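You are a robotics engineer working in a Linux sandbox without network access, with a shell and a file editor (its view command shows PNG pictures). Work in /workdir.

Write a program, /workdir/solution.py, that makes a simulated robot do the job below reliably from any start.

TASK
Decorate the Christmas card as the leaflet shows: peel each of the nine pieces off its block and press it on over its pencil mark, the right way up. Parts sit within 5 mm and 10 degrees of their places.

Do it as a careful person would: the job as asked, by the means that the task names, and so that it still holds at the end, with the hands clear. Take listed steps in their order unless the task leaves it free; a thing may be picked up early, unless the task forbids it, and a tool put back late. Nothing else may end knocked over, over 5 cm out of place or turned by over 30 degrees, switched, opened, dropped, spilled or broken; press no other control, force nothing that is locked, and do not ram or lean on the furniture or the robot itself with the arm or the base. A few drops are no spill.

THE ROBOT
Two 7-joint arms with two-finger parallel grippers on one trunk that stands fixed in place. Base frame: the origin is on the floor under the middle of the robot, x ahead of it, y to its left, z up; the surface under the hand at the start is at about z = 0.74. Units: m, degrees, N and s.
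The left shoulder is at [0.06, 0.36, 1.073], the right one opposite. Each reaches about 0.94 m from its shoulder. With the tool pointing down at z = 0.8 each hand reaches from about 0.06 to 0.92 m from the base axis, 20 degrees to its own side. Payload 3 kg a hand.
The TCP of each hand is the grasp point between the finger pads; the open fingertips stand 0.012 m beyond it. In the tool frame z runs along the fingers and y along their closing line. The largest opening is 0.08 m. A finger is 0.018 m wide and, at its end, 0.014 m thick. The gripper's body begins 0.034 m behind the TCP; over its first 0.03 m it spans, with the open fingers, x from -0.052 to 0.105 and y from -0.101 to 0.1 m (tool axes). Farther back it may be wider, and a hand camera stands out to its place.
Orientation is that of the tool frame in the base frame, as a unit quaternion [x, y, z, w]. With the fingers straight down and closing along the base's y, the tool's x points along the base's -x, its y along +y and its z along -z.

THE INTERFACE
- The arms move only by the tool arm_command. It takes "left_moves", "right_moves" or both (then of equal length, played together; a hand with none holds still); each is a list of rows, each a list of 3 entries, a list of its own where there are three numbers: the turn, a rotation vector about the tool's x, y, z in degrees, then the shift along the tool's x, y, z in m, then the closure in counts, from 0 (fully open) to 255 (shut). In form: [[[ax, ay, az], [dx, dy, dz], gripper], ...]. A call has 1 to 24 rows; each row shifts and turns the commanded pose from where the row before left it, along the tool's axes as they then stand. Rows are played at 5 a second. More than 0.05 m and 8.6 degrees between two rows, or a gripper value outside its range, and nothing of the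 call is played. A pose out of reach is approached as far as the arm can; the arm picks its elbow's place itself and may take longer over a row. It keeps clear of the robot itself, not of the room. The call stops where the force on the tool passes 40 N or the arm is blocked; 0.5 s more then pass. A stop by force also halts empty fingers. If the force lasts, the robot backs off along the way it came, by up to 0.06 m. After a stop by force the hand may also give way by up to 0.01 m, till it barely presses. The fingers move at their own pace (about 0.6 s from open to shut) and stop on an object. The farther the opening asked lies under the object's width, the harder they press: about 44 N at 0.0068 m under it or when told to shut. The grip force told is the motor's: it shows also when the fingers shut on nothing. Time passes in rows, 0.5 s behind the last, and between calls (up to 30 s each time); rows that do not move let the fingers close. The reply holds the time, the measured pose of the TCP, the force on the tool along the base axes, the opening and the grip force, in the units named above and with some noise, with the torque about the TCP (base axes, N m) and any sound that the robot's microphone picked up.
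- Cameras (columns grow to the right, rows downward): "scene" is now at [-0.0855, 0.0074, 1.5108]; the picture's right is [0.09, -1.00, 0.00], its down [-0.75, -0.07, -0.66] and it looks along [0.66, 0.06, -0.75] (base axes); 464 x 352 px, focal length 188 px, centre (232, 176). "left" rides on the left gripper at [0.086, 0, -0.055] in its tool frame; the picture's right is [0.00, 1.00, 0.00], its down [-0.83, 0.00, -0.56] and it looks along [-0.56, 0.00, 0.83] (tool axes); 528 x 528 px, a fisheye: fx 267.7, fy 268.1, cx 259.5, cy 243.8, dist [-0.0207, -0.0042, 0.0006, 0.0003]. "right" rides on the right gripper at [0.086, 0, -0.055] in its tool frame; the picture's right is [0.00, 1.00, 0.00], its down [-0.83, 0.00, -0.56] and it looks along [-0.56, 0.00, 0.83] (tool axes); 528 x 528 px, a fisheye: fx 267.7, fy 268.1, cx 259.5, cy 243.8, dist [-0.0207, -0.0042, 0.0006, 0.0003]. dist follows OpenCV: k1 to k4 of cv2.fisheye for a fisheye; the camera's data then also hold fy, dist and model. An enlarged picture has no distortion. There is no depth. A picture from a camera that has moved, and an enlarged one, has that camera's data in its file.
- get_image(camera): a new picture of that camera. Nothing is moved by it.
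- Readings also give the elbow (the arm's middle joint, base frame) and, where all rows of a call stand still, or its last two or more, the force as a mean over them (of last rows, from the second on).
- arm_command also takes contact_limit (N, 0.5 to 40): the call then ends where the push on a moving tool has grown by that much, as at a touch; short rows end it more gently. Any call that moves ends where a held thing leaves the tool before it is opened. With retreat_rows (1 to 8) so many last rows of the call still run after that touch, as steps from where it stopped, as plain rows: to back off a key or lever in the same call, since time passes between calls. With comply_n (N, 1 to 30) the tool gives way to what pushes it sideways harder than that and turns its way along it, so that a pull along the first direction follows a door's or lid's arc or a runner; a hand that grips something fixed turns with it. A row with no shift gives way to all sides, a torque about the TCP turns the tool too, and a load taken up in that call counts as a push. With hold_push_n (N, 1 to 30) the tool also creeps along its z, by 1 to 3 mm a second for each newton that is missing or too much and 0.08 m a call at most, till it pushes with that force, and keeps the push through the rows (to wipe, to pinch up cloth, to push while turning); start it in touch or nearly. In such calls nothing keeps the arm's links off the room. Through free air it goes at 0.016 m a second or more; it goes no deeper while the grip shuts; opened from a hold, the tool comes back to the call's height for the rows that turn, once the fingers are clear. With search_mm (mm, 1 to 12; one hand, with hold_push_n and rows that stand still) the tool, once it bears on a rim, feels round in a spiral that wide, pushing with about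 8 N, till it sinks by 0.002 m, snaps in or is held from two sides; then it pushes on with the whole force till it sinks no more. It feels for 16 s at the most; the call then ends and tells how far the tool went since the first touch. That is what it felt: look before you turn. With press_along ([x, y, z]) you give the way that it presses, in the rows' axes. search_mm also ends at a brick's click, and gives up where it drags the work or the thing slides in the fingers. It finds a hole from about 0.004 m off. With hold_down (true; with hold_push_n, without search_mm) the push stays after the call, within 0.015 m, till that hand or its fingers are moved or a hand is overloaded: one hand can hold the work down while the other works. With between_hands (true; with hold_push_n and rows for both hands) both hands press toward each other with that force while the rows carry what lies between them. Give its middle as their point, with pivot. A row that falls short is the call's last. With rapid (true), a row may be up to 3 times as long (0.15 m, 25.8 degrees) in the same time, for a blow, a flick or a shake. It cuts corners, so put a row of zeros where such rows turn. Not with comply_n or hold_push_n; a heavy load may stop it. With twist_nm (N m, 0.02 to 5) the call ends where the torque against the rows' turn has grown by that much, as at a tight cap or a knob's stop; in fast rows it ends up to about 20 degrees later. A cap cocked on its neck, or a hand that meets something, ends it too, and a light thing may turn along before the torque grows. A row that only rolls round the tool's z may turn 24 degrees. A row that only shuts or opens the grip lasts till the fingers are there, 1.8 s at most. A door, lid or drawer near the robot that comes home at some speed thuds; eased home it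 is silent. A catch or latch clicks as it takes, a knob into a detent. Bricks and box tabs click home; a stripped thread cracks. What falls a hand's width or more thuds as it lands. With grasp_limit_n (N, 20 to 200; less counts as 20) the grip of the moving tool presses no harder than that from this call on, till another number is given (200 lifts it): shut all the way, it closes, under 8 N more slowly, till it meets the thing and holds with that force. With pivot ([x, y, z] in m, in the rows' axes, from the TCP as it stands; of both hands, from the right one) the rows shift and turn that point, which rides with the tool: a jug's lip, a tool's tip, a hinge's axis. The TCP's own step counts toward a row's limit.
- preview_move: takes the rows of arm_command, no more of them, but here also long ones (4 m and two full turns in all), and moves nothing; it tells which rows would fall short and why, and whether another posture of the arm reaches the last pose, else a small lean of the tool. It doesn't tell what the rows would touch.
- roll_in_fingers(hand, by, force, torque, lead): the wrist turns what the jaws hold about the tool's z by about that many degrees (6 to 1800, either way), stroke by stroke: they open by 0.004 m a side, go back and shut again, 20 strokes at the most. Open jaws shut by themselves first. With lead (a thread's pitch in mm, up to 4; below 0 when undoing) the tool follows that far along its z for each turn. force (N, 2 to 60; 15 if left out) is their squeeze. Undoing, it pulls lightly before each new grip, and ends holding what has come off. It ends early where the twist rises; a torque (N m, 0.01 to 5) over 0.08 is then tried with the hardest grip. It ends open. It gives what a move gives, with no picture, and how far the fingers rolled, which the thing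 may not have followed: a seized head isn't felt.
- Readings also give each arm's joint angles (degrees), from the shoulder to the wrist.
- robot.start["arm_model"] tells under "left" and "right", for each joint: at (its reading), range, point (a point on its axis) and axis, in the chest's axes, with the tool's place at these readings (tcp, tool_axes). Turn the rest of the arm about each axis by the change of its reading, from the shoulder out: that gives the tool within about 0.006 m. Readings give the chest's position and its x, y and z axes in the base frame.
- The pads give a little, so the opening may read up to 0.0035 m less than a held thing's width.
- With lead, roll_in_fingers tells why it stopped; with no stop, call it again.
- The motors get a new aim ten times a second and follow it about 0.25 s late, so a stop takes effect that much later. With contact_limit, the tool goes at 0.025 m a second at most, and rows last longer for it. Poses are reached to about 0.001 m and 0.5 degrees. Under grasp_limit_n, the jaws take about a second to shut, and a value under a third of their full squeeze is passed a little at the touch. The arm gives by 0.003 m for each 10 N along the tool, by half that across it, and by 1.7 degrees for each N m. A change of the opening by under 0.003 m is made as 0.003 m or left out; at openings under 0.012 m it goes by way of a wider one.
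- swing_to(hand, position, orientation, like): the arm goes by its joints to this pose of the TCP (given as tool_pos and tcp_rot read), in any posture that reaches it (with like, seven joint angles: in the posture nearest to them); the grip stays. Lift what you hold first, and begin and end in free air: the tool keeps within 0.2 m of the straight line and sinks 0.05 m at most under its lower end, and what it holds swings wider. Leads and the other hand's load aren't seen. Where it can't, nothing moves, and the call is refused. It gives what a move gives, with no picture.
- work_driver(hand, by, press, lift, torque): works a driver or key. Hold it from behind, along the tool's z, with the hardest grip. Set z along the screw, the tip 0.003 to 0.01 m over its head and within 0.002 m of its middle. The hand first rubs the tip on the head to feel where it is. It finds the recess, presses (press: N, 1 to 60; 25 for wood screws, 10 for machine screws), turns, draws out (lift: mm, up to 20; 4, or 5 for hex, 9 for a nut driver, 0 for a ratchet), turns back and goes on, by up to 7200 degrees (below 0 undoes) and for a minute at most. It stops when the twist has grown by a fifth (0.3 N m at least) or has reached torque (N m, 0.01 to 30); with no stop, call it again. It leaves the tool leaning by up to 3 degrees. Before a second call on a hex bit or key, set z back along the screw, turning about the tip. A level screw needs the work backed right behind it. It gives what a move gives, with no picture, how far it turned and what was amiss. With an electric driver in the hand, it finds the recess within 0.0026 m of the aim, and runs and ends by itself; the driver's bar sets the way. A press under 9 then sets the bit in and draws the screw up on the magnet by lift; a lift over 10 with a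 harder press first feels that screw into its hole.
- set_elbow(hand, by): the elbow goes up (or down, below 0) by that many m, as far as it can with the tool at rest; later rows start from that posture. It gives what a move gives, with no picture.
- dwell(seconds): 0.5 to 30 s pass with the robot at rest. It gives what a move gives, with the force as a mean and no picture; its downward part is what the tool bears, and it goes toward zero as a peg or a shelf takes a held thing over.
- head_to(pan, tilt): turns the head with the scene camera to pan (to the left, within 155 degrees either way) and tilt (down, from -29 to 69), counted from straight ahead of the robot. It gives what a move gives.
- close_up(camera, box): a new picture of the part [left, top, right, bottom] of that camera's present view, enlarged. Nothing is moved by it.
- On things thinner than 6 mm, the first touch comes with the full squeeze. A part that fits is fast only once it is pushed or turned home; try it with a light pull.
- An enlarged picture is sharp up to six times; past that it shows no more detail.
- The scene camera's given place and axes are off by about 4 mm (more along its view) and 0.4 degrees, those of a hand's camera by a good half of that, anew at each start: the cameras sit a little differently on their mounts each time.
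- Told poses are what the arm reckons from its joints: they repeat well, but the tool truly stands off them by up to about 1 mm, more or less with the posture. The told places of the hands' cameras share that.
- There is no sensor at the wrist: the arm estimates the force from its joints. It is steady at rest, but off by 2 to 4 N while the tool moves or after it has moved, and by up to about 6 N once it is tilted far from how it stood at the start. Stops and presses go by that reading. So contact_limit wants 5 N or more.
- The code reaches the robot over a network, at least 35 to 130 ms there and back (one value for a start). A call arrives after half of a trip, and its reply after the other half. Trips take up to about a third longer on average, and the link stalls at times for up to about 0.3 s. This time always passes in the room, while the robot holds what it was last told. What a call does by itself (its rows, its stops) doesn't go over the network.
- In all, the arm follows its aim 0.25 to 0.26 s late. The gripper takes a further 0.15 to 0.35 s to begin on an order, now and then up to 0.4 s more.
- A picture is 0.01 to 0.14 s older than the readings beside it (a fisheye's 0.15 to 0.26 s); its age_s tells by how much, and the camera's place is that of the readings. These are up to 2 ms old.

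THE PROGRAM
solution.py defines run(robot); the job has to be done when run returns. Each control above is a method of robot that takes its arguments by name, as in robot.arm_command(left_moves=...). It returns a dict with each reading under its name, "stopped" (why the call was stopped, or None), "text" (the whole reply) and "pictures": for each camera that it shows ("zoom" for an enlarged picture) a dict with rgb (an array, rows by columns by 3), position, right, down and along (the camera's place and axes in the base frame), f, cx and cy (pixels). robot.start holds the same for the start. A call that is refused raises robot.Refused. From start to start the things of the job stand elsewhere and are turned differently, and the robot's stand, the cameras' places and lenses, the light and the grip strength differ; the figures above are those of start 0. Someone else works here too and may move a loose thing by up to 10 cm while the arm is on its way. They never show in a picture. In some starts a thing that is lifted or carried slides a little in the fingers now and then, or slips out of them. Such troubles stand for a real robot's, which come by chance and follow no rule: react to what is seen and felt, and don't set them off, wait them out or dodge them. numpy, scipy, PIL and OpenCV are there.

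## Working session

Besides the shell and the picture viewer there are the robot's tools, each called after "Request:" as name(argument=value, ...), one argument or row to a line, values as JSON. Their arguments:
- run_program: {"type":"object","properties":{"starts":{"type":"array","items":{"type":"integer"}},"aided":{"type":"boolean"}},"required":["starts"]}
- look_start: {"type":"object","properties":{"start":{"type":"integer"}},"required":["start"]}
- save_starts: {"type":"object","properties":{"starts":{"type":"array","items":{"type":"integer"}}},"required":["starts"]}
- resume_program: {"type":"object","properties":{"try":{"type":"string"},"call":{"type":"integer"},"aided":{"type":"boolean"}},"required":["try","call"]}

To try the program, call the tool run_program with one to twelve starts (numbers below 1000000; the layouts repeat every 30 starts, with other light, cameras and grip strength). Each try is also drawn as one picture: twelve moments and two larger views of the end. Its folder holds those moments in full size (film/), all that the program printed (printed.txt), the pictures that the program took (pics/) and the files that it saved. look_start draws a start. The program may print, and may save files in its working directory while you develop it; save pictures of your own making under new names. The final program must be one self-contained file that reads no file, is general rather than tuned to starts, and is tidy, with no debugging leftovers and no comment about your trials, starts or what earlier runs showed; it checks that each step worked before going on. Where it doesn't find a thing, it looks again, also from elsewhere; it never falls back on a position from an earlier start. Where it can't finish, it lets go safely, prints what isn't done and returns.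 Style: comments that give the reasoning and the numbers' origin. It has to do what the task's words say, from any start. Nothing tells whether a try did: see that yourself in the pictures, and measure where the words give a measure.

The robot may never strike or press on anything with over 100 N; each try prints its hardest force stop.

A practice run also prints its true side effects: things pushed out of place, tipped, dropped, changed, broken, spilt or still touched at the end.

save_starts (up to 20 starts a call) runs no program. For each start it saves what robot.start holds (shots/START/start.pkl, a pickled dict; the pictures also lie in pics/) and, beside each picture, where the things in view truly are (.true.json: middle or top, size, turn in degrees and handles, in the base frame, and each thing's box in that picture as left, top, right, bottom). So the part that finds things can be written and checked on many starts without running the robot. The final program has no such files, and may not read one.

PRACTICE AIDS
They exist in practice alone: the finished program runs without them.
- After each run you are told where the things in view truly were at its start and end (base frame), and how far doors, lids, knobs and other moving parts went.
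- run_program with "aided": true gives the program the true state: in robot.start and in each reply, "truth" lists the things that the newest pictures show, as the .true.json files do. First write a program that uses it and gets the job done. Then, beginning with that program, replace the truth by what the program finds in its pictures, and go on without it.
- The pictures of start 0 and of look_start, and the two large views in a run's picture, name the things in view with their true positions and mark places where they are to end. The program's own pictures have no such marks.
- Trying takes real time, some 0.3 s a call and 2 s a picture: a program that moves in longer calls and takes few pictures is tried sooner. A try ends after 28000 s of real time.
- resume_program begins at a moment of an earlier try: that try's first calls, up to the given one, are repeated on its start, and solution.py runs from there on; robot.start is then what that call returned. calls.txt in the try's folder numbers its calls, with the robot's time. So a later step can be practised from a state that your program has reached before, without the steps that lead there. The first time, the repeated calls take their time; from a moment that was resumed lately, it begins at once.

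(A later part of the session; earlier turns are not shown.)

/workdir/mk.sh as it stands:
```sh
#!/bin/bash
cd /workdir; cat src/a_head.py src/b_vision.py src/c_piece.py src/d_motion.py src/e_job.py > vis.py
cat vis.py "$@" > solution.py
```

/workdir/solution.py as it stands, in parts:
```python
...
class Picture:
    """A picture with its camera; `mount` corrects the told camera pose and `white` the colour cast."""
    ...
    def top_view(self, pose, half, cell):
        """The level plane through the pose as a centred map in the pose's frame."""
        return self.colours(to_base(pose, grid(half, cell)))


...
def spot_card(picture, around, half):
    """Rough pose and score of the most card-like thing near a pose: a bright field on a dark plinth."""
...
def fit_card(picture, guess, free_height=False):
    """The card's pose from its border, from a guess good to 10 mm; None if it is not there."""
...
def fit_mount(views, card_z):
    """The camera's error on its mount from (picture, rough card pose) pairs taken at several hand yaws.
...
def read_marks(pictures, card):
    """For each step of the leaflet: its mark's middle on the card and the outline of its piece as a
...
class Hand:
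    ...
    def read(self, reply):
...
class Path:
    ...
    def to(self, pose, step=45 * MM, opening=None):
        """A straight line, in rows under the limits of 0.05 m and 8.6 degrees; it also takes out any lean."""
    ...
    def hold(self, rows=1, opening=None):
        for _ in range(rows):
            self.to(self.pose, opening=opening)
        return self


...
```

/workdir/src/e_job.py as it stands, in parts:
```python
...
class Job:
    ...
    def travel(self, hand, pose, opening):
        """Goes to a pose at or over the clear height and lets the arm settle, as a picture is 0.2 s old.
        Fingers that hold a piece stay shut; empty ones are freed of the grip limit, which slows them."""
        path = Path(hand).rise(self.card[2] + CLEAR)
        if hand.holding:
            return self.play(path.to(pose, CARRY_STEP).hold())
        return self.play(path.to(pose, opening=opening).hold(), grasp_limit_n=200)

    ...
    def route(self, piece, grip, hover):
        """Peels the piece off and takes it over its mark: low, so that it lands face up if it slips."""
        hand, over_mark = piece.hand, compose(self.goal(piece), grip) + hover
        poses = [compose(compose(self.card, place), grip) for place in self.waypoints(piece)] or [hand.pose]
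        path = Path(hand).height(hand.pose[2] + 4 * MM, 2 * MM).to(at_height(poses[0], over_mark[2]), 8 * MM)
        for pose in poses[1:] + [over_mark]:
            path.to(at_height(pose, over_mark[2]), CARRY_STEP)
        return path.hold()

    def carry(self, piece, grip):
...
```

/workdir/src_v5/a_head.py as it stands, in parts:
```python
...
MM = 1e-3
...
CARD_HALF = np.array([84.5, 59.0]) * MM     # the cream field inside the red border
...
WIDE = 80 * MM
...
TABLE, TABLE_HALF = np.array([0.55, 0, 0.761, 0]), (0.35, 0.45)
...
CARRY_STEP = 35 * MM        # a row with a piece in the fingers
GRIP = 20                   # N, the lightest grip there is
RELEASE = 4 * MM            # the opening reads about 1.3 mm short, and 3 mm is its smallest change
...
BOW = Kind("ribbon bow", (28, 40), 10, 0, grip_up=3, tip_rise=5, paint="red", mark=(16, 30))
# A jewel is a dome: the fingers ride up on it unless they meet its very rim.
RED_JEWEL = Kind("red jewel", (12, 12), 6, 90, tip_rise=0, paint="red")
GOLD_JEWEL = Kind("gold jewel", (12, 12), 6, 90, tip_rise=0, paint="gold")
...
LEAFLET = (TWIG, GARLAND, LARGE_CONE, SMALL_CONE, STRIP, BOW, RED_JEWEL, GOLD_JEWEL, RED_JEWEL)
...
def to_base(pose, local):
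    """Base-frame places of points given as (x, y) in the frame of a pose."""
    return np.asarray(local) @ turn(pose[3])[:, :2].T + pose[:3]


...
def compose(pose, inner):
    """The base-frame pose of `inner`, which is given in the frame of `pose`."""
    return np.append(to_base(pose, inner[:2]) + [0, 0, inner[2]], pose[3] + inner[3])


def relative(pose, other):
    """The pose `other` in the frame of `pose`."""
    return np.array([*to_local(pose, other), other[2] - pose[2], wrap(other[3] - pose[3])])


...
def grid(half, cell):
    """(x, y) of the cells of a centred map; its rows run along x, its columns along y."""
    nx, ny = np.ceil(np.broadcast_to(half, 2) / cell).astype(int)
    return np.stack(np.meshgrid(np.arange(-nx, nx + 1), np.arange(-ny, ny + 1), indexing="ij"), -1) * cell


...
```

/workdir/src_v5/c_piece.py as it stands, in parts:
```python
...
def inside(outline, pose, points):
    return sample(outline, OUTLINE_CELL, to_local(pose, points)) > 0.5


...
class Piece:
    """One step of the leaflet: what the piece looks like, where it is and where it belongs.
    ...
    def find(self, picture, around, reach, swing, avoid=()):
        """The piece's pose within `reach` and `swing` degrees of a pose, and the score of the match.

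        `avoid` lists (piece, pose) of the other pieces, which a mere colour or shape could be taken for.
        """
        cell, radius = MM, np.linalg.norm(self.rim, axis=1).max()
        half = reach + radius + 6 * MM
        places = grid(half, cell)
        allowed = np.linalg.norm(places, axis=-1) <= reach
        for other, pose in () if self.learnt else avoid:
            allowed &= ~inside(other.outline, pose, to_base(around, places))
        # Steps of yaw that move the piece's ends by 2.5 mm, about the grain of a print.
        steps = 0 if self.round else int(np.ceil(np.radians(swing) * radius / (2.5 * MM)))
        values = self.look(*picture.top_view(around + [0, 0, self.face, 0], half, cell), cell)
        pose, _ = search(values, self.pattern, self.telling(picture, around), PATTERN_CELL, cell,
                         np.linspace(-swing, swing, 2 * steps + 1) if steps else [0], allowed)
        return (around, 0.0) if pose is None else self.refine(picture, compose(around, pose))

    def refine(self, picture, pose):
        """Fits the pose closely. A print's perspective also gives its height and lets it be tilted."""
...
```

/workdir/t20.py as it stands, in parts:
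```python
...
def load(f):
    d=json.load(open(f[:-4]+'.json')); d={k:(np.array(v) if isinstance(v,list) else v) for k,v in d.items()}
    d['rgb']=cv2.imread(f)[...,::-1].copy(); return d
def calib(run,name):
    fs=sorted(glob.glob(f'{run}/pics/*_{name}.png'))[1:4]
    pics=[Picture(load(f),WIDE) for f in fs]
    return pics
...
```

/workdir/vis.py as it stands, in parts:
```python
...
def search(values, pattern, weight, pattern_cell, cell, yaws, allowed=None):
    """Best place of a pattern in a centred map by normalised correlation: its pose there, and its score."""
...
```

Request:
run_program(
  starts=[100,101,102,103,104,105,106,107,108,109,110,111],
  aided=true,
)

```text
start 100: the program ran to its end; ended at 46 s after 31 calls; force stops 0; side effects: none; picture: runs/054_start100/film.png
truly, at the start (base frame, m): fir twig middle [0.49, 0.225, 0.761], turned -90.0 degrees; holly garland middle [0.365, -0.175, 0.761], turned -90.0 degrees; large pine cone middle [0.52, 0.155, 0.761], turned -110.0 degrees; small pine cone middle [0.43, 0.155, 0.761], turned -65.0 degrees; greeting strip middle [0.43, -0.175, 0.761], turned -84.0 degrees; wired ribbon bow middle [0.36, 0.19, 0.764], turned -100.0 degrees; red jewel middle [0.505, -0.175, 0.762], turned -90.0 degrees; gold jewel middle [0.505, -0.13, 0.762], turned -90.0 degrees; red jewel middle [0.505, -0.22, 0.762], turned -90.0 degrees; leaflet middle [0.734, 0.011, 0.873], turned -83.0 degrees; card blank middle [0.46, 0.01, 0.76], turned -90.0 degrees; teal project board middle [0.45, 0.01, 0.751], turned -90.0 degrees
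truly, at the end (base frame, m): fir twig middle [0.49, 0.225, 0.761], turned -90.0 degrees; holly garland middle [0.364, -0.175, 0.761], turned -90.0 degrees; large pine cone middle [0.52, 0.155, 0.761], turned -110.0 degrees; small pine cone middle [0.43, 0.155, 0.761], turned -65.0 degrees; greeting strip middle [0.429, -0.175, 0.761], turned -84.0 degrees; wired ribbon bow middle [0.359, 0.19, 0.764], turned -100.0 degrees; red jewel middle [0.504, -0.175, 0.762], turned -90.0 degrees; gold jewel middle [0.504, -0.13, 0.762], turned -90.0 degrees; red jewel middle [0.518, -0.071, 0.762], turned -102.0 degrees; card blank middle [0.459, 0.01, 0.76], turned -90.0 degrees; teal project board middle [0.449, 0.01, 0.751], turned -90.0 degrees; leaflet middle [0.734, 0.011, 0.873], turned -83.0 degrees; folded red t-shirt middle [0.445, 0.705, 0.771], turned -89.0 degrees; folded red t-shirt middle [0.455, 0.71, 0.75], turned -91.0 degrees
Not done: fir twig, holly garland, large pine cone, small pine cone, greeting strip, ribbon bow, red jewel, gold jewel, red jewel

start 101: the program ran to its end; ended at 291 s after 224 calls; force stops 2, the hardest at 40 N; side effects: none; picture: runs/054_start101/film.png
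truly, at the start (base frame, m): fir twig middle [0.64, 0.225, 0.761], turned -90.0 degrees; holly garland middle [0.515, -0.175, 0.761], turned -90.0 degrees; large pine cone middle [0.67, 0.155, 0.761], turned -110.0 degrees; small pine cone middle [0.58, 0.155, 0.761], turned -65.0 degrees; greeting strip middle [0.58, -0.175, 0.761], turned -84.0 degrees; wired ribbon bow middle [0.51, 0.19, 0.764], turned -100.0 degrees; red jewel middle [0.655, -0.175, 0.762], turned -90.0 degrees; gold jewel middle [0.655, -0.13, 0.762], turned -90.0 degrees; red jewel middle [0.655, -0.22, 0.762], turned -90.0 degrees; card blank middle [0.61, 0.01, 0.76], turned -90.0 degrees; teal project board middle [0.6, 0.01, 0.751], turned -90.0 degrees
truly, at the end (base frame, m): fir twig middle [0.639, 0.226, 0.761], turned -90.0 degrees; holly garland middle [0.511, -0.173, 0.761], turned -90.0 degrees; large pine cone middle [0.669, 0.155, 0.761], turned -110.0 degrees; small pine cone middle [0.579, 0.156, 0.761], turned -65.0 degrees; greeting strip middle [0.576, -0.174, 0.761], turned -84.0 degrees; wired ribbon bow middle [0.508, 0.192, 0.764], turned -100.0 degrees; gold jewel middle [0.608, -0.07, 0.762], turned -83.0 degrees; red jewel middle [0.663, -0.069, 0.762], turned -75.0 degrees; card blank middle [0.608, 0.011, 0.76], turned -90.0 degrees; teal project board middle [0.598, 0.011, 0.751], turned -90.0 degrees; leaflet middle [0.901, 0.047, 0.873], turned -83.0 degrees; folded red t-shirt middle [0.595, 0.706, 0.771], turned -89.0 degrees; folded red t-shirt middle [0.605, 0.71, 0.75], turned -91.0 degrees
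Not done: fir twig, holly garland, large pine cone, small pine cone, greeting strip, ribbon bow, red jewel, gold jewel, red jewel

start 102: the program ran to its end; ended at 219 s after 174 calls; force stops 0; side effects: xc jewel is still touched; picture: runs/054_start102/film.png
truly, at the start (base frame, m): fir twig middle [0.64, 0.275, 0.761], turned -90.0 degrees; holly garland middle [0.515, -0.125, 0.761], turned -90.0 degrees; large pine cone middle [0.67, 0.205, 0.761], turned -110.0 degrees; small pine cone middle [0.58, 0.205, 0.761], turned -65.0 degrees; greeting strip middle [0.58, -0.125, 0.761], turned -84.0 degrees; wired ribbon bow middle [0.51, 0.24, 0.764], turned -100.0 degrees; red jewel middle [0.655, -0.125, 0.762], turned -90.0 degrees; gold jewel middle [0.655, -0.08, 0.762], turned -90.0 degrees; red jewel middle [0.655, -0.17, 0.762], turned -90.0 degrees; card blank middle [0.61, 0.06, 0.76], turned -90.0 degrees; teal project board middle [0.6, 0.06, 0.751], turned -90.0 degrees; leaflet middle [0.897, 0.037, 0.873], turned -91.0 degrees
truly, at the end (base frame, m): fir twig middle [0.64, 0.275, 0.761], turned -90.0 degrees; holly garland middle [0.514, -0.124, 0.761], turned -90.0 degrees; large pine cone middle [0.669, 0.205, 0.761], turned -110.0 degrees; small pine cone middle [0.579, 0.205, 0.761], turned -65.0 degrees; greeting strip middle [0.579, -0.125, 0.761], turned -84.0 degrees; wired ribbon bow middle [0.509, 0.241, 0.764], turned -100.0 degrees; red jewel middle [0.609, -0.242, 0.867], turned -90.0 degrees; gold jewel middle [0.609, -0.018, 0.762], turned -82.0 degrees; red jewel middle [0.666, -0.02, 0.762], turned -72.0 degrees; card blank middle [0.609, 0.061, 0.76], turned -90.0 degrees; teal project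 board middle [0.599, 0.06, 0.751], turned -90.0 degrees; leaflet middle [0.897, 0.037, 0.873], turned -91.0 degrees; folded red t-shirt middle [0.595, 0.756, 0.771], turned -89.0 degrees; folded red t-shirt middle [0.605, 0.76, 0.75], turned -91.0 degrees
Not done: fir twig, holly garland, large pine cone, small pine cone, greeting strip, ribbon bow, red jewel, gold jewel, red jewel

start 103: the program ran to its end; ended at 94 s after 73 calls; force stops 0; side effects: xc jewel is still touched; picture: runs/054_start103/film.png
truly, at the start (base frame, m): fir twig middle [0.54, 0.275, 0.761], turned -90.0 degrees; holly garland middle [0.415, -0.125, 0.761], turned -90.0 degrees; large pine cone middle [0.57, 0.205, 0.761], turned -110.0 degrees; small pine cone middle [0.48, 0.205, 0.761], turned -65.0 degrees; greeting strip middle [0.48, -0.125, 0.761], turned -84.0 degrees; wired ribbon bow middle [0.41, 0.24, 0.764], turned -100.0 degrees; red jewel middle [0.555, -0.125, 0.762], turned -90.0 degrees; gold jewel middle [0.555, -0.08, 0.762], turned -90.0 degrees; red jewel middle [0.555, -0.17, 0.762], turned -90.0 degrees; leaflet middle [0.79, 0.081, 0.873], turned -93.0 degrees; card blank middle [0.51, 0.06, 0.76], turned -90.0 degrees; teal project board middle [0.5, 0.06, 0.751], turned -90.0 degrees
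truly, at the end (base frame, m): fir twig middle [0.54, 0.275, 0.761], turned -90.0 degrees; holly garland middle [0.414, -0.125, 0.761], turned -90.0 degrees; large pine cone middle [0.569, 0.205, 0.761], turned -110.0 degrees; small pine cone middle [0.479, 0.205, 0.761], turned -65.0 degrees; greeting strip middle [0.479, -0.125, 0.761], turned -84.0 degrees; wired ribbon bow middle [0.409, 0.24, 0.764], turned -100.0 degrees; red jewel middle [0.554, -0.125, 0.762], turned -90.0 degrees; gold jewel middle [0.554, -0.08, 0.762], turned -90.0 degrees; red jewel middle [0.519, -0.239, 0.871], turned -90.0 degrees; card blank middle [0.509, 0.06, 0.76], turned -90.0 degrees; teal project board middle [0.499, 0.06, 0.751], turned -90.0 degrees; leaflet middle [0.79, 0.081, 0.873], turned -93.0 degrees; folded red t-shirt middle [0.495, 0.755, 0.771], turned -89.0 degrees; folded red t-shirt middle [0.505, 0.759, 0.75], turned -91.0 degrees
Not done: fir twig, holly garland, large pine cone, small pine cone, greeting strip, ribbon bow, red jewel, gold jewel, red jewel

start 104: the program ran to its end; ended at 42 s after 31 calls; force stops 0; side effects: xc jewel is still touched; picture: runs/054_start104/film.png
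truly, at the start (base frame, m): fir twig middle [0.54, 0.125, 0.761], turned -90.0 degrees; holly garland middle [0.415, -0.275, 0.761], turned -90.0 degrees; large pine cone middle [0.57, 0.055, 0.761], turned -110.0 degrees; small pine cone middle [0.48, 0.055, 0.761], turned -65.0 degrees; greeting strip middle [0.48, -0.275, 0.761], turned -84.0 degrees; wired ribbon bow middle [0.41, 0.09, 0.764], turned -100.0 degrees; gold jewel middle [0.555, -0.23, 0.762], turned -90.0 degrees; red jewel middle [0.555, -0.32, 0.762], turned -90.0 degrees; card blank middle [0.51, -0.09, 0.76], turned -90.0 degrees; teal project board middle [0.5, -0.09, 0.751], turned -90.0 degrees
truly, at the end (base frame, m): fir twig middle [0.54, 0.125, 0.761], turned -90.0 degrees; holly garland middle [0.415, -0.275, 0.761], turned -90.0 degrees; large pine cone middle [0.57, 0.055, 0.761], turned -110.0 degrees; small pine cone middle [0.48, 0.055, 0.761], turned -65.0 degrees; greeting strip middle [0.48, -0.275, 0.761], turned -84.0 degrees; wired ribbon bow middle [0.41, 0.09, 0.764], turned -100.0 degrees; red jewel middle [0.555, -0.275, 0.762], turned -90.0 degrees; gold jewel middle [0.555, -0.23, 0.762], turned -90.0 degrees; red jewel middle [0.519, -0.391, 0.868], turned -90.0 degrees; card blank middle [0.51, -0.09, 0.76], turned -90.0 degrees; teal project board middle [0.5, -0.09, 0.751], turned -90.0 degrees; leaflet middle [0.788, -0.089, 0.873], turned -98.0 degrees; folded red t-shirt middle [0.495, 0.606, 0.771], turned -89.0 degrees; folded red t-shirt middle [0.505, 0.61, 0.75], turned -91.0 degrees
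Not done: fir twig, holly garland, large pine cone, small pine cone, greeting strip, ribbon bow, red jewel, gold jewel, red jewel

start 105: the program ran to its end; ended at 156 s after 119 calls; force stops 0; side effects: xc jewel is still touched; picture: runs/054_start105/film.png
truly, at the start (base frame, m): fir twig middle [0.49, 0.275, 0.761], turned -90.0 degrees; holly garland middle [0.365, -0.125, 0.761], turned -90.0 degrees; large pine cone middle [0.52, 0.205, 0.761], turned -110.0 degrees; small pine cone middle [0.43, 0.205, 0.761], turned -65.0 degrees; greeting strip middle [0.43, -0.125, 0.761], turned -84.0 degrees; wired ribbon bow middle [0.36, 0.24, 0.764], turned -100.0 degrees; red jewel middle [0.505, -0.125, 0.762], turned -90.0 degrees; gold jewel middle [0.505, -0.08, 0.762], turned -90.0 degrees; red jewel middle [0.505, -0.17, 0.762], turned -90.0 degrees; leaflet middle [0.743, 0.117, 0.873], turned -98.0 degrees; card blank middle [0.46, 0.06, 0.76], turned -90.0 degrees; teal project board middle [0.45, 0.06, 0.751], turned -90.0 degrees
truly, at the end (base frame, m): fir twig middle [0.491, 0.275, 0.761], turned -90.0 degrees; holly garland middle [0.367, -0.125, 0.761], turned -90.0 degrees; large pine cone middle [0.521, 0.205, 0.761], turned -110.0 degrees; small pine cone middle [0.431, 0.205, 0.761], turned -65.0 degrees; greeting strip middle [0.432, -0.125, 0.761], turned -84.0 degrees; wired ribbon bow middle [0.36, 0.24, 0.764], turned -100.0 degrees; red jewel middle [0.507, -0.125, 0.762], turned -90.0 degrees; gold jewel middle [0.519, -0.242, 0.867], turned -90.0 degrees; red jewel middle [0.517, -0.019, 0.762], turned -80.0 degrees; card blank middle [0.462, 0.06, 0.76], turned -90.0 degrees; leaflet middle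 [0.743, 0.117, 0.873], turned -98.0 degrees; teal project board middle [0.451, 0.06, 0.751], turned -90.0 degrees; folded red t-shirt middle [0.445, 0.755, 0.771], turned -89.0 degrees; folded red t-shirt middle [0.455, 0.76, 0.75], turned -91.0 degrees
Not done: fir twig, holly garland, large pine cone, small pine cone, greeting strip, ribbon bow, red jewel, gold jewel, red jewel

start 106: the program ran to its end; ended at 270 s after 212 calls; force stops 1, the hardest at 40 N; side effects: none; picture: runs/054_start106/film.png
truly, at the start (base frame, m): fir twig middle [0.64, 0.275, 0.761], turned -90.0 degrees; holly garland middle [0.515, -0.125, 0.761], turned -90.0 degrees; large pine cone middle [0.67, 0.205, 0.761], turned -110.0 degrees; small pine cone middle [0.58, 0.205, 0.761], turned -65.0 degrees; greeting strip middle [0.58, -0.125, 0.761], turned -84.0 degrees; wired ribbon bow middle [0.51, 0.24, 0.764], turned -100.0 degrees; red jewel middle [0.655, -0.125, 0.762], turned -90.0 degrees; gold jewel middle [0.655, -0.08, 0.762], turned -90.0 degrees; red jewel middle [0.655, -0.17, 0.762], turned -90.0 degrees; card blank middle [0.61, 0.06, 0.76], turned -90.0 degrees; teal project board middle [0.6, 0.06, 0.751], turned -90.0 degrees; leaflet middle [0.877, 0.096, 0.873], turned -86.0 degrees
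truly, at the end (base frame, m): fir twig middle [0.638, 0.275, 0.761], turned -90.0 degrees; holly garland middle [0.511, -0.125, 0.761], turned -90.0 degrees; large pine cone middle [0.667, 0.204, 0.761], turned -110.0 degrees; small pine cone middle [0.577, 0.205, 0.761], turned -65.0 degrees; greeting strip middle [0.576, -0.125, 0.761], turned -84.0 degrees; wired ribbon bow middle [0.507, 0.241, 0.764], turned -100.0 degrees; red jewel middle [0.553, -0.02, 0.762], turned -79.0 degrees; gold jewel middle [0.609, -0.02, 0.762], turned -76.0 degrees; red jewel middle [0.667, -0.02, 0.762], turned -80.0 degrees; card blank middle [0.607, 0.06, 0.76], turned -90.0 degrees; teal project board middle [0.597, 0.06, 0.751], turned -90.0 degrees; leaflet middle [0.877, 0.096, 0.873], turned -86.0 degrees; folded red t-shirt middle [0.595, 0.755, 0.771], turned -89.0 degrees; folded red t-shirt middle [0.605, 0.759, 0.75], turned -91.0 degrees
Not done: fir twig, holly garland, large pine cone, small pine cone, greeting strip, ribbon bow, red jewel, gold jewel, red jewel

start 107: the program ran to its end; ended at 70 s after 50 calls; force stops 0; side effects: none; picture: runs/054_start107/film.png
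truly, at the start (base frame, m): fir twig middle [0.49, 0.225, 0.761], turned -90.0 degrees; holly garland middle [0.365, -0.175, 0.761], turned -90.0 degrees; large pine cone middle [0.52, 0.155, 0.761], turned -110.0 degrees; small pine cone middle [0.43, 0.155, 0.761], turned -65.0 degrees; greeting strip middle [0.43, -0.175, 0.761], turned -84.0 degrees; wired ribbon bow middle [0.36, 0.19, 0.764], turned -100.0 degrees; red jewel middle [0.505, -0.175, 0.762], turned -90.0 degrees; gold jewel middle [0.505, -0.13, 0.762], turned -90.0 degrees; red jewel middle [0.505, -0.22, 0.762], turned -90.0 degrees; card blank middle [0.46, 0.01, 0.76], turned -90.0 degrees; teal project board middle [0.45, 0.01, 0.751], turned -90.0 degrees; leaflet middle [0.755, 0.062, 0.873], turned -85.0 degrees
truly, at the end (base frame, m): fir twig middle [0.49, 0.225, 0.761], turned -90.0 degrees; holly garland middle [0.364, -0.175, 0.761], turned -90.0 degrees; large pine cone middle [0.52, 0.155, 0.761], turned -110.0 degrees; small pine cone middle [0.43, 0.155, 0.761], turned -65.0 degrees; greeting strip middle [0.429, -0.175, 0.761], turned -84.0 degrees; wired ribbon bow middle [0.36, 0.19, 0.764], turned -100.0 degrees; red jewel middle [0.504, -0.175, 0.762], turned -90.0 degrees; gold jewel middle [0.505, -0.13, 0.762], turned -90.0 degrees; red jewel middle [0.516, -0.069, 0.762], turned -75.0 degrees; card blank middle [0.46, 0.01, 0.76], turned -90.0 degrees; teal project board middle [0.45, 0.01, 0.751], turned -90.0 degrees; leaflet middle [0.755, 0.062, 0.873], turned -85.0 degrees; folded red t-shirt middle [0.445, 0.705, 0.771], turned -89.0 degrees; folded red t-shirt middle [0.455, 0.709, 0.75], turned -91.0 degrees
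Not done: fir twig, holly garland, large pine cone, small pine cone, greeting strip, ribbon bow, red jewel, gold jewel, red jewel

start 108: the program ran to its end; ended at 92 s after 69 calls; force stops 0; side effects: none; picture: runs/054_start108/film.png
truly, at the start (base frame, m): fir twig middle [0.64, 0.275, 0.761], turned -90.0 degrees; holly garland middle [0.515, -0.125, 0.761], turned -90.0 degrees; large pine cone middle [0.67, 0.205, 0.761], turned -110.0 degrees; small pine cone middle [0.58, 0.205, 0.761], turned -65.0 degrees; greeting strip middle [0.58, -0.125, 0.761], turned -84.0 degrees; wired ribbon bow middle [0.51, 0.24, 0.764], turned -100.0 degrees; red jewel middle [0.655, -0.125, 0.762], turned -90.0 degrees; gold jewel middle [0.655, -0.08, 0.762], turned -90.0 degrees; red jewel middle [0.655, -0.17, 0.762], turned -90.0 degrees; card blank middle [0.61, 0.06, 0.76], turned -90.0 degrees; teal project board middle [0.6, 0.06, 0.751], turned -90.0 degrees
truly, at the end (base frame, m): fir twig middle [0.64, 0.275, 0.761], turned -90.0 degrees; holly garland middle [0.515, -0.125, 0.761], turned -90.0 degrees; large pine cone middle [0.67, 0.205, 0.761], turned -110.0 degrees; small pine cone middle [0.58, 0.205, 0.761], turned -65.0 degrees; greeting strip middle [0.58, -0.125, 0.761], turned -84.0 degrees; wired ribbon bow middle [0.51, 0.24, 0.764], turned -100.0 degrees; red jewel middle [0.655, -0.125, 0.762], turned -90.0 degrees; card blank middle [0.611, 0.06, 0.76], turned -90.0 degrees; teal project board middle [0.6, 0.06, 0.751], turned -90.0 degrees; leaflet middle [0.889, 0.04, 0.873], turned -96.0 degrees; folded red t-shirt middle [0.595, 0.756, 0.771], turned -89.0 degrees; folded red t-shirt middle [0.605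, 0.76, 0.75], turned -91.0 degrees
Not done: fir twig, holly garland, large pine cone, small pine cone, greeting strip, ribbon bow, red jewel, gold jewel, red jewel

start 109: the program ran to its end; ended at 146 s after 116 calls; force stops 0; side effects: xc jewel is still touched; picture: runs/054_start109/film.png
truly, at the start (base frame, m): fir twig middle [0.59, 0.125, 0.761], turned -90.0 degrees; holly garland middle [0.465, -0.275, 0.761], turned -90.0 degrees; large pine cone middle [0.62, 0.055, 0.761], turned -110.0 degrees; small pine cone middle [0.53, 0.055, 0.761], turned -65.0 degrees; greeting strip middle [0.53, -0.275, 0.761], turned -84.0 degrees; wired ribbon bow middle [0.46, 0.09, 0.764], turned -100.0 degrees; red jewel middle [0.605, -0.275, 0.762], turned -90.0 degrees; gold jewel middle [0.605, -0.23, 0.762], turned -90.0 degrees; red jewel middle [0.605, -0.32, 0.762], turned -90.0 degrees; leaflet middle [0.848, -0.065, 0.873], turned -83.0 degrees; card blank middle [0.56, -0.09, 0.76], turned -90.0 degrees; teal project board middle [0.55, -0.09, 0.751], turned -90.0 degrees
truly, at the end (base frame, m): fir twig middle [0.589, 0.125, 0.761], turned -90.0 degrees; holly garland middle [0.462, -0.274, 0.761], turned -90.0 degrees; large pine cone middle [0.618, 0.055, 0.761], turned -110.0 degrees; small pine cone middle [0.528, 0.055, 0.761], turned -65.0 degrees; greeting strip middle [0.527, -0.275, 0.761], turned -84.0 degrees; wired ribbon bow middle [0.458, 0.091, 0.764], turned -100.0 degrees; red jewel middle [0.602, -0.275, 0.762], turned -90.0 degrees; gold jewel middle [0.559, -0.391, 0.87], turned -90.0 degrees; red jewel middle [0.615, -0.17, 0.762], turned -79.0 degrees; card blank middle [0.558, -0.09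, 0.76], turned -90.0 degrees; teal project board middle [0.548, -0.09, 0.751], turned -90.0 degrees; leaflet middle [0.848, -0.065, 0.873], turned -83.0 degrees; folded red t-shirt middle [0.545, 0.606, 0.771], turned -89.0 degrees; folded red t-shirt middle [0.555, 0.61, 0.75], turned -91.0 degrees
Not done: fir twig, holly garland, large pine cone, small pine cone, greeting strip, ribbon bow, red jewel, gold jewel, red jewel

start 110: the program ran to its end; ended at 45 s after 31 calls; force stops 0; side effects: none; picture: runs/054_start110/film.png
truly, at the start (base frame, m): fir twig middle [0.64, 0.275, 0.761], turned -90.0 degrees; holly garland middle [0.515, -0.125, 0.761], turned -90.0 degrees; large pine cone middle [0.67, 0.205, 0.761], turned -110.0 degrees; small pine cone middle [0.58, 0.205, 0.761], turned -65.0 degrees; greeting strip middle [0.58, -0.125, 0.761], turned -84.0 degrees; wired ribbon bow middle [0.51, 0.24, 0.764], turned -100.0 degrees; red jewel middle [0.655, -0.125, 0.762], turned -90.0 degrees; gold jewel middle [0.655, -0.08, 0.762], turned -90.0 degrees; red jewel middle [0.655, -0.17, 0.762], turned -90.0 degrees; card blank middle [0.61, 0.06, 0.76], turned -90.0 degrees; teal project board middle [0.6, 0.06, 0.751], turned -90.0 degrees; leaflet middle [0.901, 0.08, 0.873], turned -97.0 degrees
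truly, at the end (base frame, m): fir twig middle [0.64, 0.275, 0.761], turned -90.0 degrees; holly garland middle [0.514, -0.125, 0.761], turned -90.0 degrees; large pine cone middle [0.67, 0.205, 0.761], turned -110.0 degrees; small pine cone middle [0.58, 0.205, 0.761], turned -65.0 degrees; greeting strip middle [0.579, -0.125, 0.761], turned -84.0 degrees; wired ribbon bow middle [0.509, 0.24, 0.764], turned -100.0 degrees; red jewel middle [0.654, -0.125, 0.762], turned -90.0 degrees; gold jewel middle [0.654, -0.08, 0.762], turned -90.0 degrees; red jewel middle [0.668, -0.02, 0.762], turned -91.0 degrees; card blank middle [0.61, 0.06, 0.76], turned -90.0 degrees; teal project board middle [0.599, 0.06, 0.751], turned -90.0 degrees; leaflet middle [0.901, 0.08, 0.873], turned -97.0 degrees; folded red t-shirt middle [0.595, 0.756, 0.771], turned -89.0 degrees; folded red t-shirt middle [0.605, 0.76, 0.75], turned -91.0 degrees
Not done: fir twig, holly garland, large pine cone, small pine cone, greeting strip, ribbon bow, red jewel, gold jewel, red jewel

start 111: the program ran to its end; ended at 164 s after 132 calls; force stops 0; side effects: xc jewel is still touched; picture: runs/054_start111/film.png
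truly, at the start (base frame, m): fir twig middle [0.54, 0.225, 0.761], turned -90.0 degrees; holly garland middle [0.415, -0.175, 0.761], turned -90.0 degrees; large pine cone middle [0.57, 0.155, 0.761], turned -110.0 degrees; small pine cone middle [0.48, 0.155, 0.761], turned -65.0 degrees; greeting strip middle [0.48, -0.175, 0.761], turned -84.0 degrees; wired ribbon bow middle [0.41, 0.19, 0.764], turned -100.0 degrees; red jewel middle [0.555, -0.175, 0.762], turned -90.0 degrees; gold jewel middle [0.555, -0.13, 0.762], turned -90.0 degrees; red jewel middle [0.555, -0.22, 0.762], turned -90.0 degrees; leaflet middle [0.781, 0.024, 0.873], turned -97.0 degrees; card blank middle [0.51, 0.01, 0.76], turned -90.0 degrees; teal project board middle [0.5, 0.01, 0.751], turned -90.0 degrees
truly, at the end (base frame, m): fir twig middle [0.54, 0.225, 0.761], turned -90.0 degrees; holly garland middle [0.414, -0.174, 0.761], turned -90.0 degrees; large pine cone middle [0.57, 0.155, 0.761], turned -110.0 degrees; small pine cone middle [0.48, 0.155, 0.761], turned -65.0 degrees; greeting strip middle [0.479, -0.175, 0.761], turned -84.0 degrees; wired ribbon bow middle [0.409, 0.191, 0.764], turned -100.0 degrees; red jewel middle [0.554, -0.175, 0.762], turned -90.0 degrees; gold jewel middle [0.519, -0.284, 0.867], turned -92.0 degrees; red jewel middle [0.567, -0.071, 0.762], turned -88.0 degrees; card blank middle [0.51, 0.01, 0.76], turned -90.0 degrees; teal project board middle [0.5, 0.01, 0.751], turned -90.0 degrees; leaflet middle [0.781, 0.024, 0.873], turned -97.0 degrees; folded red t-shirt middle [0.495, 0.706, 0.771], turned -89.0 degrees; folded red t-shirt middle [0.505, 0.71, 0.75], turned -91.0 degrees
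Not done: fir twig, holly garland, large pine cone, small pine cone, greeting strip, ribbon bow, red jewel, gold jewel, red jewel
```

```bash
cd /workdir && cat > an3.py <<'E'
import re,glob,sys,numpy as np
R=[]
for f in sorted(sum([glob.glob(f'/workdir/runs/{a}_*/log.txt') for a in sys.argv[1:]],[])):
    for l in open(f):
        m=re.search(r'OUTCOME (\d+) h (\S+) o (\S+) e (\S+) z (\S+) w (\S+) (\S+) tilt (\d+) up (\S+) F (\S+) (\S+) errs (.*)',l)
        if m: R.append([float(x) for x in m.groups()[:-1]]+[len(eval(m[12])),*eval(m[12])[0],*eval(m[12])[-1],int(re.search(r'start(\d+)',f)[1])])
R=np.array(R); np.set_printoptions(suppress=True,linewidth=200,precision=1)
for k0 in (1,0):
  for h in sorted(set(R[:,1])):
    for o in sorted(set(abs(R[:,2]))):
        s=R[((R[:,0]==0)==k0)&(R[:,1]==h)&(abs(R[:,2])==o)]
        if len(s): print('block' if k0 else 'loose','h',h,'o',o,'n',len(s),'tilts>=5:',[(int(a),int(np.sign(b))) for a,b in s[s[:,7]>=5][:,[7,2]]],'lost',(s[:,6]<4).sum(),'up',s[s[:,7]<5,8].mean().round(1),s[s[:,7]<5,8].std().round(1),'|Fx|',abs(s[:,9]).mean().round(1))
print('first err',R[:,12:14].std(0),'last',R[:,14:16].std(0),abs(R[:,14:16]).max(0),'calls',np.bincount(R[:,11].astype(int)))
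E
python an3.py 054; grep -h OUTCOME runs/054_start101/log.txt | cut -c8-170 | head -8;  grep -h "OUTCOME 0" runs/054_*/log.txt | cut -c18-80; grep -h -B1 STOP runs/054_start101/log.txt | grep -v "limit': 6" | cut -c1-200 | tail -6
```

```text
block h -1.5 o 2.0 n 10 tilts>=5: [(5, 1)] lost 0 up 4.1 0.5 |Fx| 1.4
block h 0.8 o 2.0 n 11 tilts>=5: [] lost 0 up 2.1 0.6 |Fx| 1.0
loose h 0.5 o 0.0 n 43 tilts>=5: [(19, 0), (6, 0), (5, 0), (19, 0), (11, 0), (6, 0), (5, 0), (10, 0), (180, 0), (34, 0), (8, 0), (17, 0), (10, 0)] lost 1 up 1.5 3.3 |Fx| 1.0
loose h 0.5 o 2.0 n 49 tilts>=5: [(180, 1), (24, -1), (24, 1), (32, 1), (13, -1), (12, -1), (91, -1), (89, 1), (91, -1), (29, -1), (90, -1), (28, -1), (44, -1), (7, 1), (148, 1), (33, 1), (91, -1), (173, 1), (6, -1), (90, 1)] lost 0 up 1.6 3.4 |Fx| 0.8
first err [0.4 0.5] last [0.3 0.5] [1.  2.3] calls [ 0 29 14 11 59]
OUTCOME 0 h -1.5 o 2.0 e 2.3 z -1.7 w 10.9 10.8 tilt 0 up 4.8 F -0.5 0.3 errs [[-0.3, -0.2]]
OUTCOME 1 h 0.5 o 2.0 e 2.2 z 0.4 w 10.6 10.6 tilt 0 up 2.8 F 0.3 0.5 errs [[0.7, 0.0], [-0.2, -0.1]]
OUTCOME 2 h 0.5 o 0 e -0.1 z 0.3 w 10.8 10.8 tilt 19 up 4.4 F -1.6 0.7 errs [[0.1, -0.2]]
OUTCOME 3 h 0.5 o -2.0 e -2.7 z 0.0 w 10.6 10.8 tilt 0 up 1.7 F -1.3 0.3 errs [[0.7, -0.3], [-0.5, -0.1], [-0.4, 0.8], [0.7, -0.5]]
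OUTCOME 4 h 0.5 o 0 e -0.3 z 0.9 w 10.6 10.6 tilt 1 up 1.3 F -0.9 0.8 errs [[0.4, 0.6], [-0.8, -0.5], [0.3, -0.3], [0.3, 0.4]]
OUTCOME 5 h 0.5 o -2.0 e -1.7 z 0.5 w 10.6 10.6 tilt 1 up 1.5 F -0.6 0.9 errs [[-0.3, 0.0]]
OUTCOME 6 h 0.5 o 0 e -0.0 z 0.3 w 10.6 10.8 tilt 4 up 2.4 F -0.9 1.2 errs [[-0.4, 0.0], [0.0, -0.2]]
OUTCOME 0 h 0.8 o -2.0 e -2.2 z 0.7 w 10.6 10.6 tilt 0 up 1.6 F -1.0 0.1 errs [[0.6, -0.7], [-0.5, 0.6], [0.7, -0.6], [0.2, -0.1]]
h 0.8 o -2.0 e -2.0 z 0.9 w 10.5 10.5 tilt 0 up 2.4 F -0.9 -0.8
h -1.5 o 2.0 e 2.3 z -1.7 w 10.9 10.8 tilt 0 up 4.8 F -0.5 0.3 
h 0.8 o -2.0 e -2.2 z 0.7 w 10.6 10.6 tilt 0 up 1.6 F -1.0 0.1 
h -1.5 o -2.0 e -1.8 z -1.0 w 10.8 10.8 tilt 0 up 4.3 F 0.1 0.4
h -1.5 o -2.0 e -2.3 z -1.5 w 10.7 10.7 tilt 3 up 3.4 F 5.2 0.2
h 0.8 o 2.0 e 1.7 z 1.2 w 10.9 10.7 tilt 3 up 2.8 F 1.1 0.4 err
h -1.5 o 2.0 e 2.2 z -1.6 w 11.4 10.9 tilt 2 up 4.2 F 0.7 0.1 e
h 0.8 o -2.0 e -2.8 z 0.7 w 10.8 10.8 tilt 3 up 1.8 F -1.0 0.5 
h 0.8 o 2.0 e 2.3 z 0.7 w 10.5 10.5 tilt 0 up 2.4 F 1.4 -0.8 er
h -1.5 o 2.0 e 2.0 z -1.4 w 10.7 10.7 tilt 1 up 4.2 F 0.4 -0.2 
h 0.8 o 2.0 e 2.0 z 1.0 w 10.5 10.5 tilt 0 up 2.0 F -0.2 -0.8 e
h -1.5 o -2.0 e -1.5 z -1.1 w 10.7 10.7 tilt 0 up 3.3 F -1.1 1.
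h 0.8 o -2.0 e -2.2 z 1.0 w 10.7 10.7 tilt 0 up 2.0 F -3.3 2.2 
h -1.5 o 2.0 e 2.5 z -0.8 w 10.7 10.7 tilt 5 up 4.7 F -4.6 2.5 
h 0.8 o -2.0 e -1.6 z 1.6 w 10.7 10.7 tilt 1 up 1.1 F -0.8 2.0 
h 0.8 o 2.0 e 1.9 z 0.2 w 10.8 10.8 tilt 0 up 3.5 F -0.3 0.4 er
h 0.8 o 2.0 e 1.7 z 0.5 w 10.5 10.5 tilt 0 up 1.8 F -1.0 0.3 er
h -1.5 o -2.0 e -1.8 z -1.6 w 10.9 10.9 tilt 1 up 4.0 F 0.6 -0.
h -1.5 o -2.0 e -2.5 z -1.8 w 10.7 10.7 tilt 1 up 4.0 F -0.2 -0
h 0.8 o -2.0 e -1.5 z 1.2 w 10.9 10.6 tilt 0 up 1.4 F 0.3 0.2 e
h -1.5 o -2.0 e -2.3 z -1.3 w 11.0 10.9 tilt 0 up 4.6 F 0.5 -2.
--
 255.6    play r 2 (-58.2 -78.1 0.8 90.0) err (0.2 0.7 2.3 0.0) F [-5.1, -1.7, 15.0] w 26.2 2.1   elb -0.31 
 256.8    play r 1 (-58.2 -80.8 -2.1 90.1) err (0.0 -2.7 -2.9 0.1) F [-0.7, -1.5, 0.3] w 10.9 9.2 {'grasp_limit_n': 20} STOP stopped in row 1 (right hand): the force on the tool passed its limit at 40
--
 266.7    play r 2 (-60.8 -77.2 0.8 90.1) err (0.6 0.6 2.3 0.1) F [-0.8, -0.2, 21.1] w 26.6 0.4   elb -0.31 ['stops so far: 1, the hardest at 40 N']
 268.2    play r 1 (-64.6 -78.0 -0.4 89.8) err (-3.8 -0.8 -1.2 -0.3) F [0.4, -4.6, 0.9] w 10.8 15.8 {'grasp_limit_n': 20} STOP stopped in row 1 (right hand): the force on the tool passed its limit at 
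```

```bash
cd /workdir && cat >> an3.py <<'E'
s=R[(R[:,0]>0)&(R[:,2]==0)]; s=s[np.argsort(abs(s[:,3]))]
print([(float(a),float(z),int(b)) for a,z,b in s[:,[3,4,7]]])
E
python an3.py 054 | tail -1; python - <<'E'
import re,glob,numpy as np
P=[]
for f in glob.glob('/workdir/runs/054_*/log.txt'):
    for l in open(f):
        m=re.search(r'errs (.*)',l)
        if m:
            e=eval(m[1]); P+=[[*a,*b] for a,b in zip(e,e[1:])]
P=np.array(P); P=P[abs(P).max(1)<1.5]
print(len(P),'slope y',np.polyfit(P[:,0],P[:,2],1),'z',np.polyfit(P[:,1],P[:,3],1),'res',np.std(P[:,2]-np.polyval(np.polyfit(P[:,0],P[:,2],1),P[:,0])),P.std(0))
E
```

```text
[(-0.0, 0.3, 4), (0.0, 0.7, 1), (-0.0, 0.3, 1), (-0.0, 0.6, 1), (-0.1, 0.8, 2), (0.1, 0.2, 1), (0.1, 0.7, 6), (-0.1, 0.3, 19), (0.1, 0.0, 3), (0.1, 0.6, 1), (0.1, 0.3, 0), (-0.1, 0.6, 1), (-0.1, 0.7, 1), (-0.1, 0.4, 1), (0.1, 0.6, 1), (-0.1, 0.5, 1), (0.1, 0.3, 8), (-0.1, 0.4, 17), (0.2, 0.6, 6), (-0.2, 0.7, 1), (0.2, 0.2, 5), (-0.2, 0.3, 10), (0.2, 2.6, 0), (0.2, 2.8, 0), (0.2, 0.2, 4), (0.2, 0.6, 2), (0.2, 0.5, 180), (0.3, 0.3, 1), (-0.3, 0.9, 1), (-0.3, 0.0, 2), (0.3, 0.3, 5), (-0.3, 0.6, 0), (-0.3, 1.4, 10), (-0.4, 0.7, 1), (-0.4, -0.1, 1), (0.4, 1.2, 0), (-0.4, 0.2, 11), (-0.5, 0.0, 34), (-0.5, 0.5, 1), (-0.7, 0.1, 0), (0.8, 0.0, 1), (0.9, 1.3, 0), (1.0, 0.2, 19)]
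204 slope y [-0.44660727 -0.01872287] z [-0.35408498 -0.01073281] res 0.37524369434541455 [0.48102699 0.42324649 0.43238851 0.41197824]
```

```bash
cd /workdir && python - <<'E'
def sub(p,a,b):
    s=open(p).read(); assert s.count(a)==1,(p,a,s.count(a)); open(p,'w').write(s.replace(a,b))
sub('src/a_head.py',"GRIP = 20                   # N","""SETTLE = 3                  # still rows before a picture: it is 0.2 s old, and the arm sways by 1 mm for longer
GRIP = 20                   # N""")
sub('src/e_job.py','''        """Goes to a pose at or over the clear height and lets the arm settle, as a picture is 0.2 s old.
''','''        """Goes to a pose at or over the clear height and lets the arm settle there.
''')
sub('src/e_job.py',"path.to(pose, CARRY_STEP).hold())","path.to(pose, CARRY_STEP).hold(SETTLE))")
sub('src/e_job.py',"path.to(pose, opening=opening).hold(), grasp","path.to(pose, opening=opening).hold(SETTLE), grasp")
sub('src/e_job.py',"        return path.hold()\n","        return path.hold(SETTLE)\n")
sub('src/c_piece.py','''        cell, radius = MM, np.linalg.norm(self.rim, axis=1).max()
        half = reach + radius + 6 * MM
        places = grid(half, cell)
        allowed = np.linalg.norm(places, axis=-1) <= reach
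        for other, pose in () if self.learnt else avoid:
            allowed &= ~inside(other.outline, pose, to_base(around, places))
''','''        def taken(points):
            return np.any([inside(other.outline, at, points) for other, at in avoid if not self.learnt], axis=0)
        cell, radius = MM, np.linalg.norm(self.rim, axis=1).max()
        half = reach + radius + 6 * MM
        places = grid(half, cell)
        allowed = (np.linalg.norm(places, axis=-1) <= reach) & ~taken(to_base(around, places))
''')
sub('src/c_piece.py','''        return (around, 0.0) if pose is None else self.refine(picture, compose(around, pose))
''','''        if pose is None:
            return around, 0.0
        pose, score = self.refine(picture, compose(around, pose))
        return pose, 0.0 if taken([pose]) else score    # the close fit may slide onto a twin next to it
''')
sub('src/a_head.py',"# A jewel is a dome: the fingers ride up on it unless they meet its very rim.\n",
"# A jewel is a dome: the fingers ride up on it unless they meet its very rim, and from 2 mm off its\n# middle they may flick it over, glue to the pad.\n")
E
./mk.sh; awk 'length>120' solution.py; cp solution.py final_v3.py
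cat > t22.py <<'E'
from t20 import load,calib
import importlib,numpy as np
run='runs/048_start1044'
for name in ('final_v2','final_v3'):
    globals().update({k:v for k,v in vars(importlib.import_module(name)).items() if not k.startswith('__') and k!='run'})
    pics=[Picture(p.data,WIDE) for p in calib(run,'right')]
    c=spot_card(pics[0],TABLE,TABLE_HALF)[0]; c=fit_card(pics[0],c,True)
    mount,card,miss=fit_mount([(p,fit_card(p,c,True)) for p in pics],c[2])
    rgb,seen=Picture(pics[-1].data,WIDE,mount).top_view(card,CARD_HALF,MM); white=np.median(rgb[seen],axis=0); white/=white.mean()
    marks=read_marks([Picture(p.data,WIDE,mount,white) for p in pics],card); Ps=[Piece(k,*m) for k,m in zip(LEAFLET,marks)]
    av=[(p,compose(card,p.mark)) for p in Ps[:8]]; P=Ps[8]
    for n,at,reach in (('187',np.array([.504,-.125,card[2]-.002,0]),.01),('196',compose(card,P.mark),.06),('202',compose(card,P.mark),.16),('204',compose(card,Ps[6].mark),.01)):
        pic=Picture(load(f'{run}/pics/{n}_right.png'),WIDE,mount,white)
        for a in (av,()):
            pose,s=P.find(pic,at,reach,90,a); print(name,n,len(a),(relative(card,pose)[:2]*1e3).round(1),round(s,2),end=' | ')
        print()
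E
python t22.py
```

```text
final_v2 187 8 [  42.2 -184.9] 0.97 | final_v2 187 0 [  42.2 -184.9] 0.97 | 
final_v2 196 8 [ 14.8 -57.9] 0.32 | final_v2 196 0 [-36.6 -47.1] 0.55 | 
final_v2 202 8 [-31.7  53.2] 0.69 | final_v2 202 0 [ 61.  -41.4] 0.95 | 
final_v2 204 8 [ 60.8 -41.6] 0.94 | final_v2 204 0 [ 60.8 -41.6] 0.94 | 
final_v3 187 8 [  42.2 -184.9] 0.97 | final_v3 187 0 [  42.2 -184.9] 0.97 | 
final_v3 196 8 [ 14.8 -57.9] 0.32 | final_v3 196 0 [-36.6 -47.1] 0.55 | 
final_v3 202 8 [-31.7  53.2] 0.0 | final_v3 202 0 [ 61.  -41.4] 0.95 | 
final_v3 204 8 [ 60.8 -41.6] 0.0 | final_v3 204 0 [ 60.8 -41.6] 0.94 | 
```

```bash
cd /workdir && python - <<'E'
def sub(p,a,b):
    s=open(p).read(); assert s.count(a)==1,(p,a,s.count(a)); open(p,'w').write(s.replace(a,b))
sub('src/c_piece.py','''        return pose, 0.0 if taken([pose]) else score    # the close fit may slide onto a twin next to it
''','''        # The close fit may slide from a free place onto another jewel or a loop of the bow.
        return pose, 0.0 if self.round and taken([pose]) else score
''')
E
./mk.sh; awk 'length>120' solution.py; cp solution.py final_v3.py; python t22.py | tail -4; diff final_v2.py final_v3.py; cp -r src src_v6
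```

```text
final_v3 187 8 [  42.2 -184.9] 0.97 | final_v3 187 0 [  42.2 -184.9] 0.97 | 
final_v3 196 8 [ 14.8 -57.9] 0.32 | final_v3 196 0 [-36.6 -47.1] 0.55 | 
final_v3 202 8 [-31.7  53.2] 0.0 | final_v3 202 0 [ 61.  -41.4] 0.95 | 
final_v3 204 8 [ 60.8 -41.6] 0.0 | final_v3 204 0 [ 60.8 -41.6] 0.94 | 
54a55
> SETTLE = 3                  # still rows before a picture: it is 0.2 s old, and the arm sways by 1 mm for longer
88c89,90
< # A jewel is a dome: the fingers ride up on it unless they meet its very rim.
---
> # A jewel is a dome: the fingers ride up on it unless they meet its very rim, and from 2 mm off its
> # middle they may flick it over, glue to the pad.
508a511,512
>         def taken(points):
>             return np.any([inside(other.outline, at, points) for other, at in avoid if not self.learnt], axis=0)
512,514c516
<         allowed = np.linalg.norm(places, axis=-1) <= reach
<         for other, pose in () if self.learnt else avoid:
<             allowed &= ~inside(other.outline, pose, to_base(around, places))
---
>         allowed = (np.linalg.norm(places, axis=-1) <= reach) & ~taken(to_base(around, places))
520c522,526
<         return (around, 0.0) if pose is None else self.refine(picture, compose(around, pose))
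---
>         if pose is None:
>             return around, 0.0
>         pose, score = self.refine(picture, compose(around, pose))
>         # The close fit may slide from a free place onto another jewel or a loop of the bow.
>         return pose, 0.0 if self.round and taken([pose]) else score
670c676
<         """Goes to a pose at or over the clear height and lets the arm settle, as a picture is 0.2 s old.
---
>         """Goes to a pose at or over the clear height and lets the arm settle there.
674,675c680,681
<             return self.play(path.to(pose, CARRY_STEP).hold())
<         return self.play(path.to(pose, opening=opening).hold(), grasp_limit_n=200)
---
>             return self.play(path.to(pose, CARRY_STEP).hold(SETTLE))
>         return self.play(path.to(pose, opening=opening).hold(SETTLE), grasp_limit_n=200)
932c938
<         return path.hold()
---
>         return path.hold(SETTLE)
```

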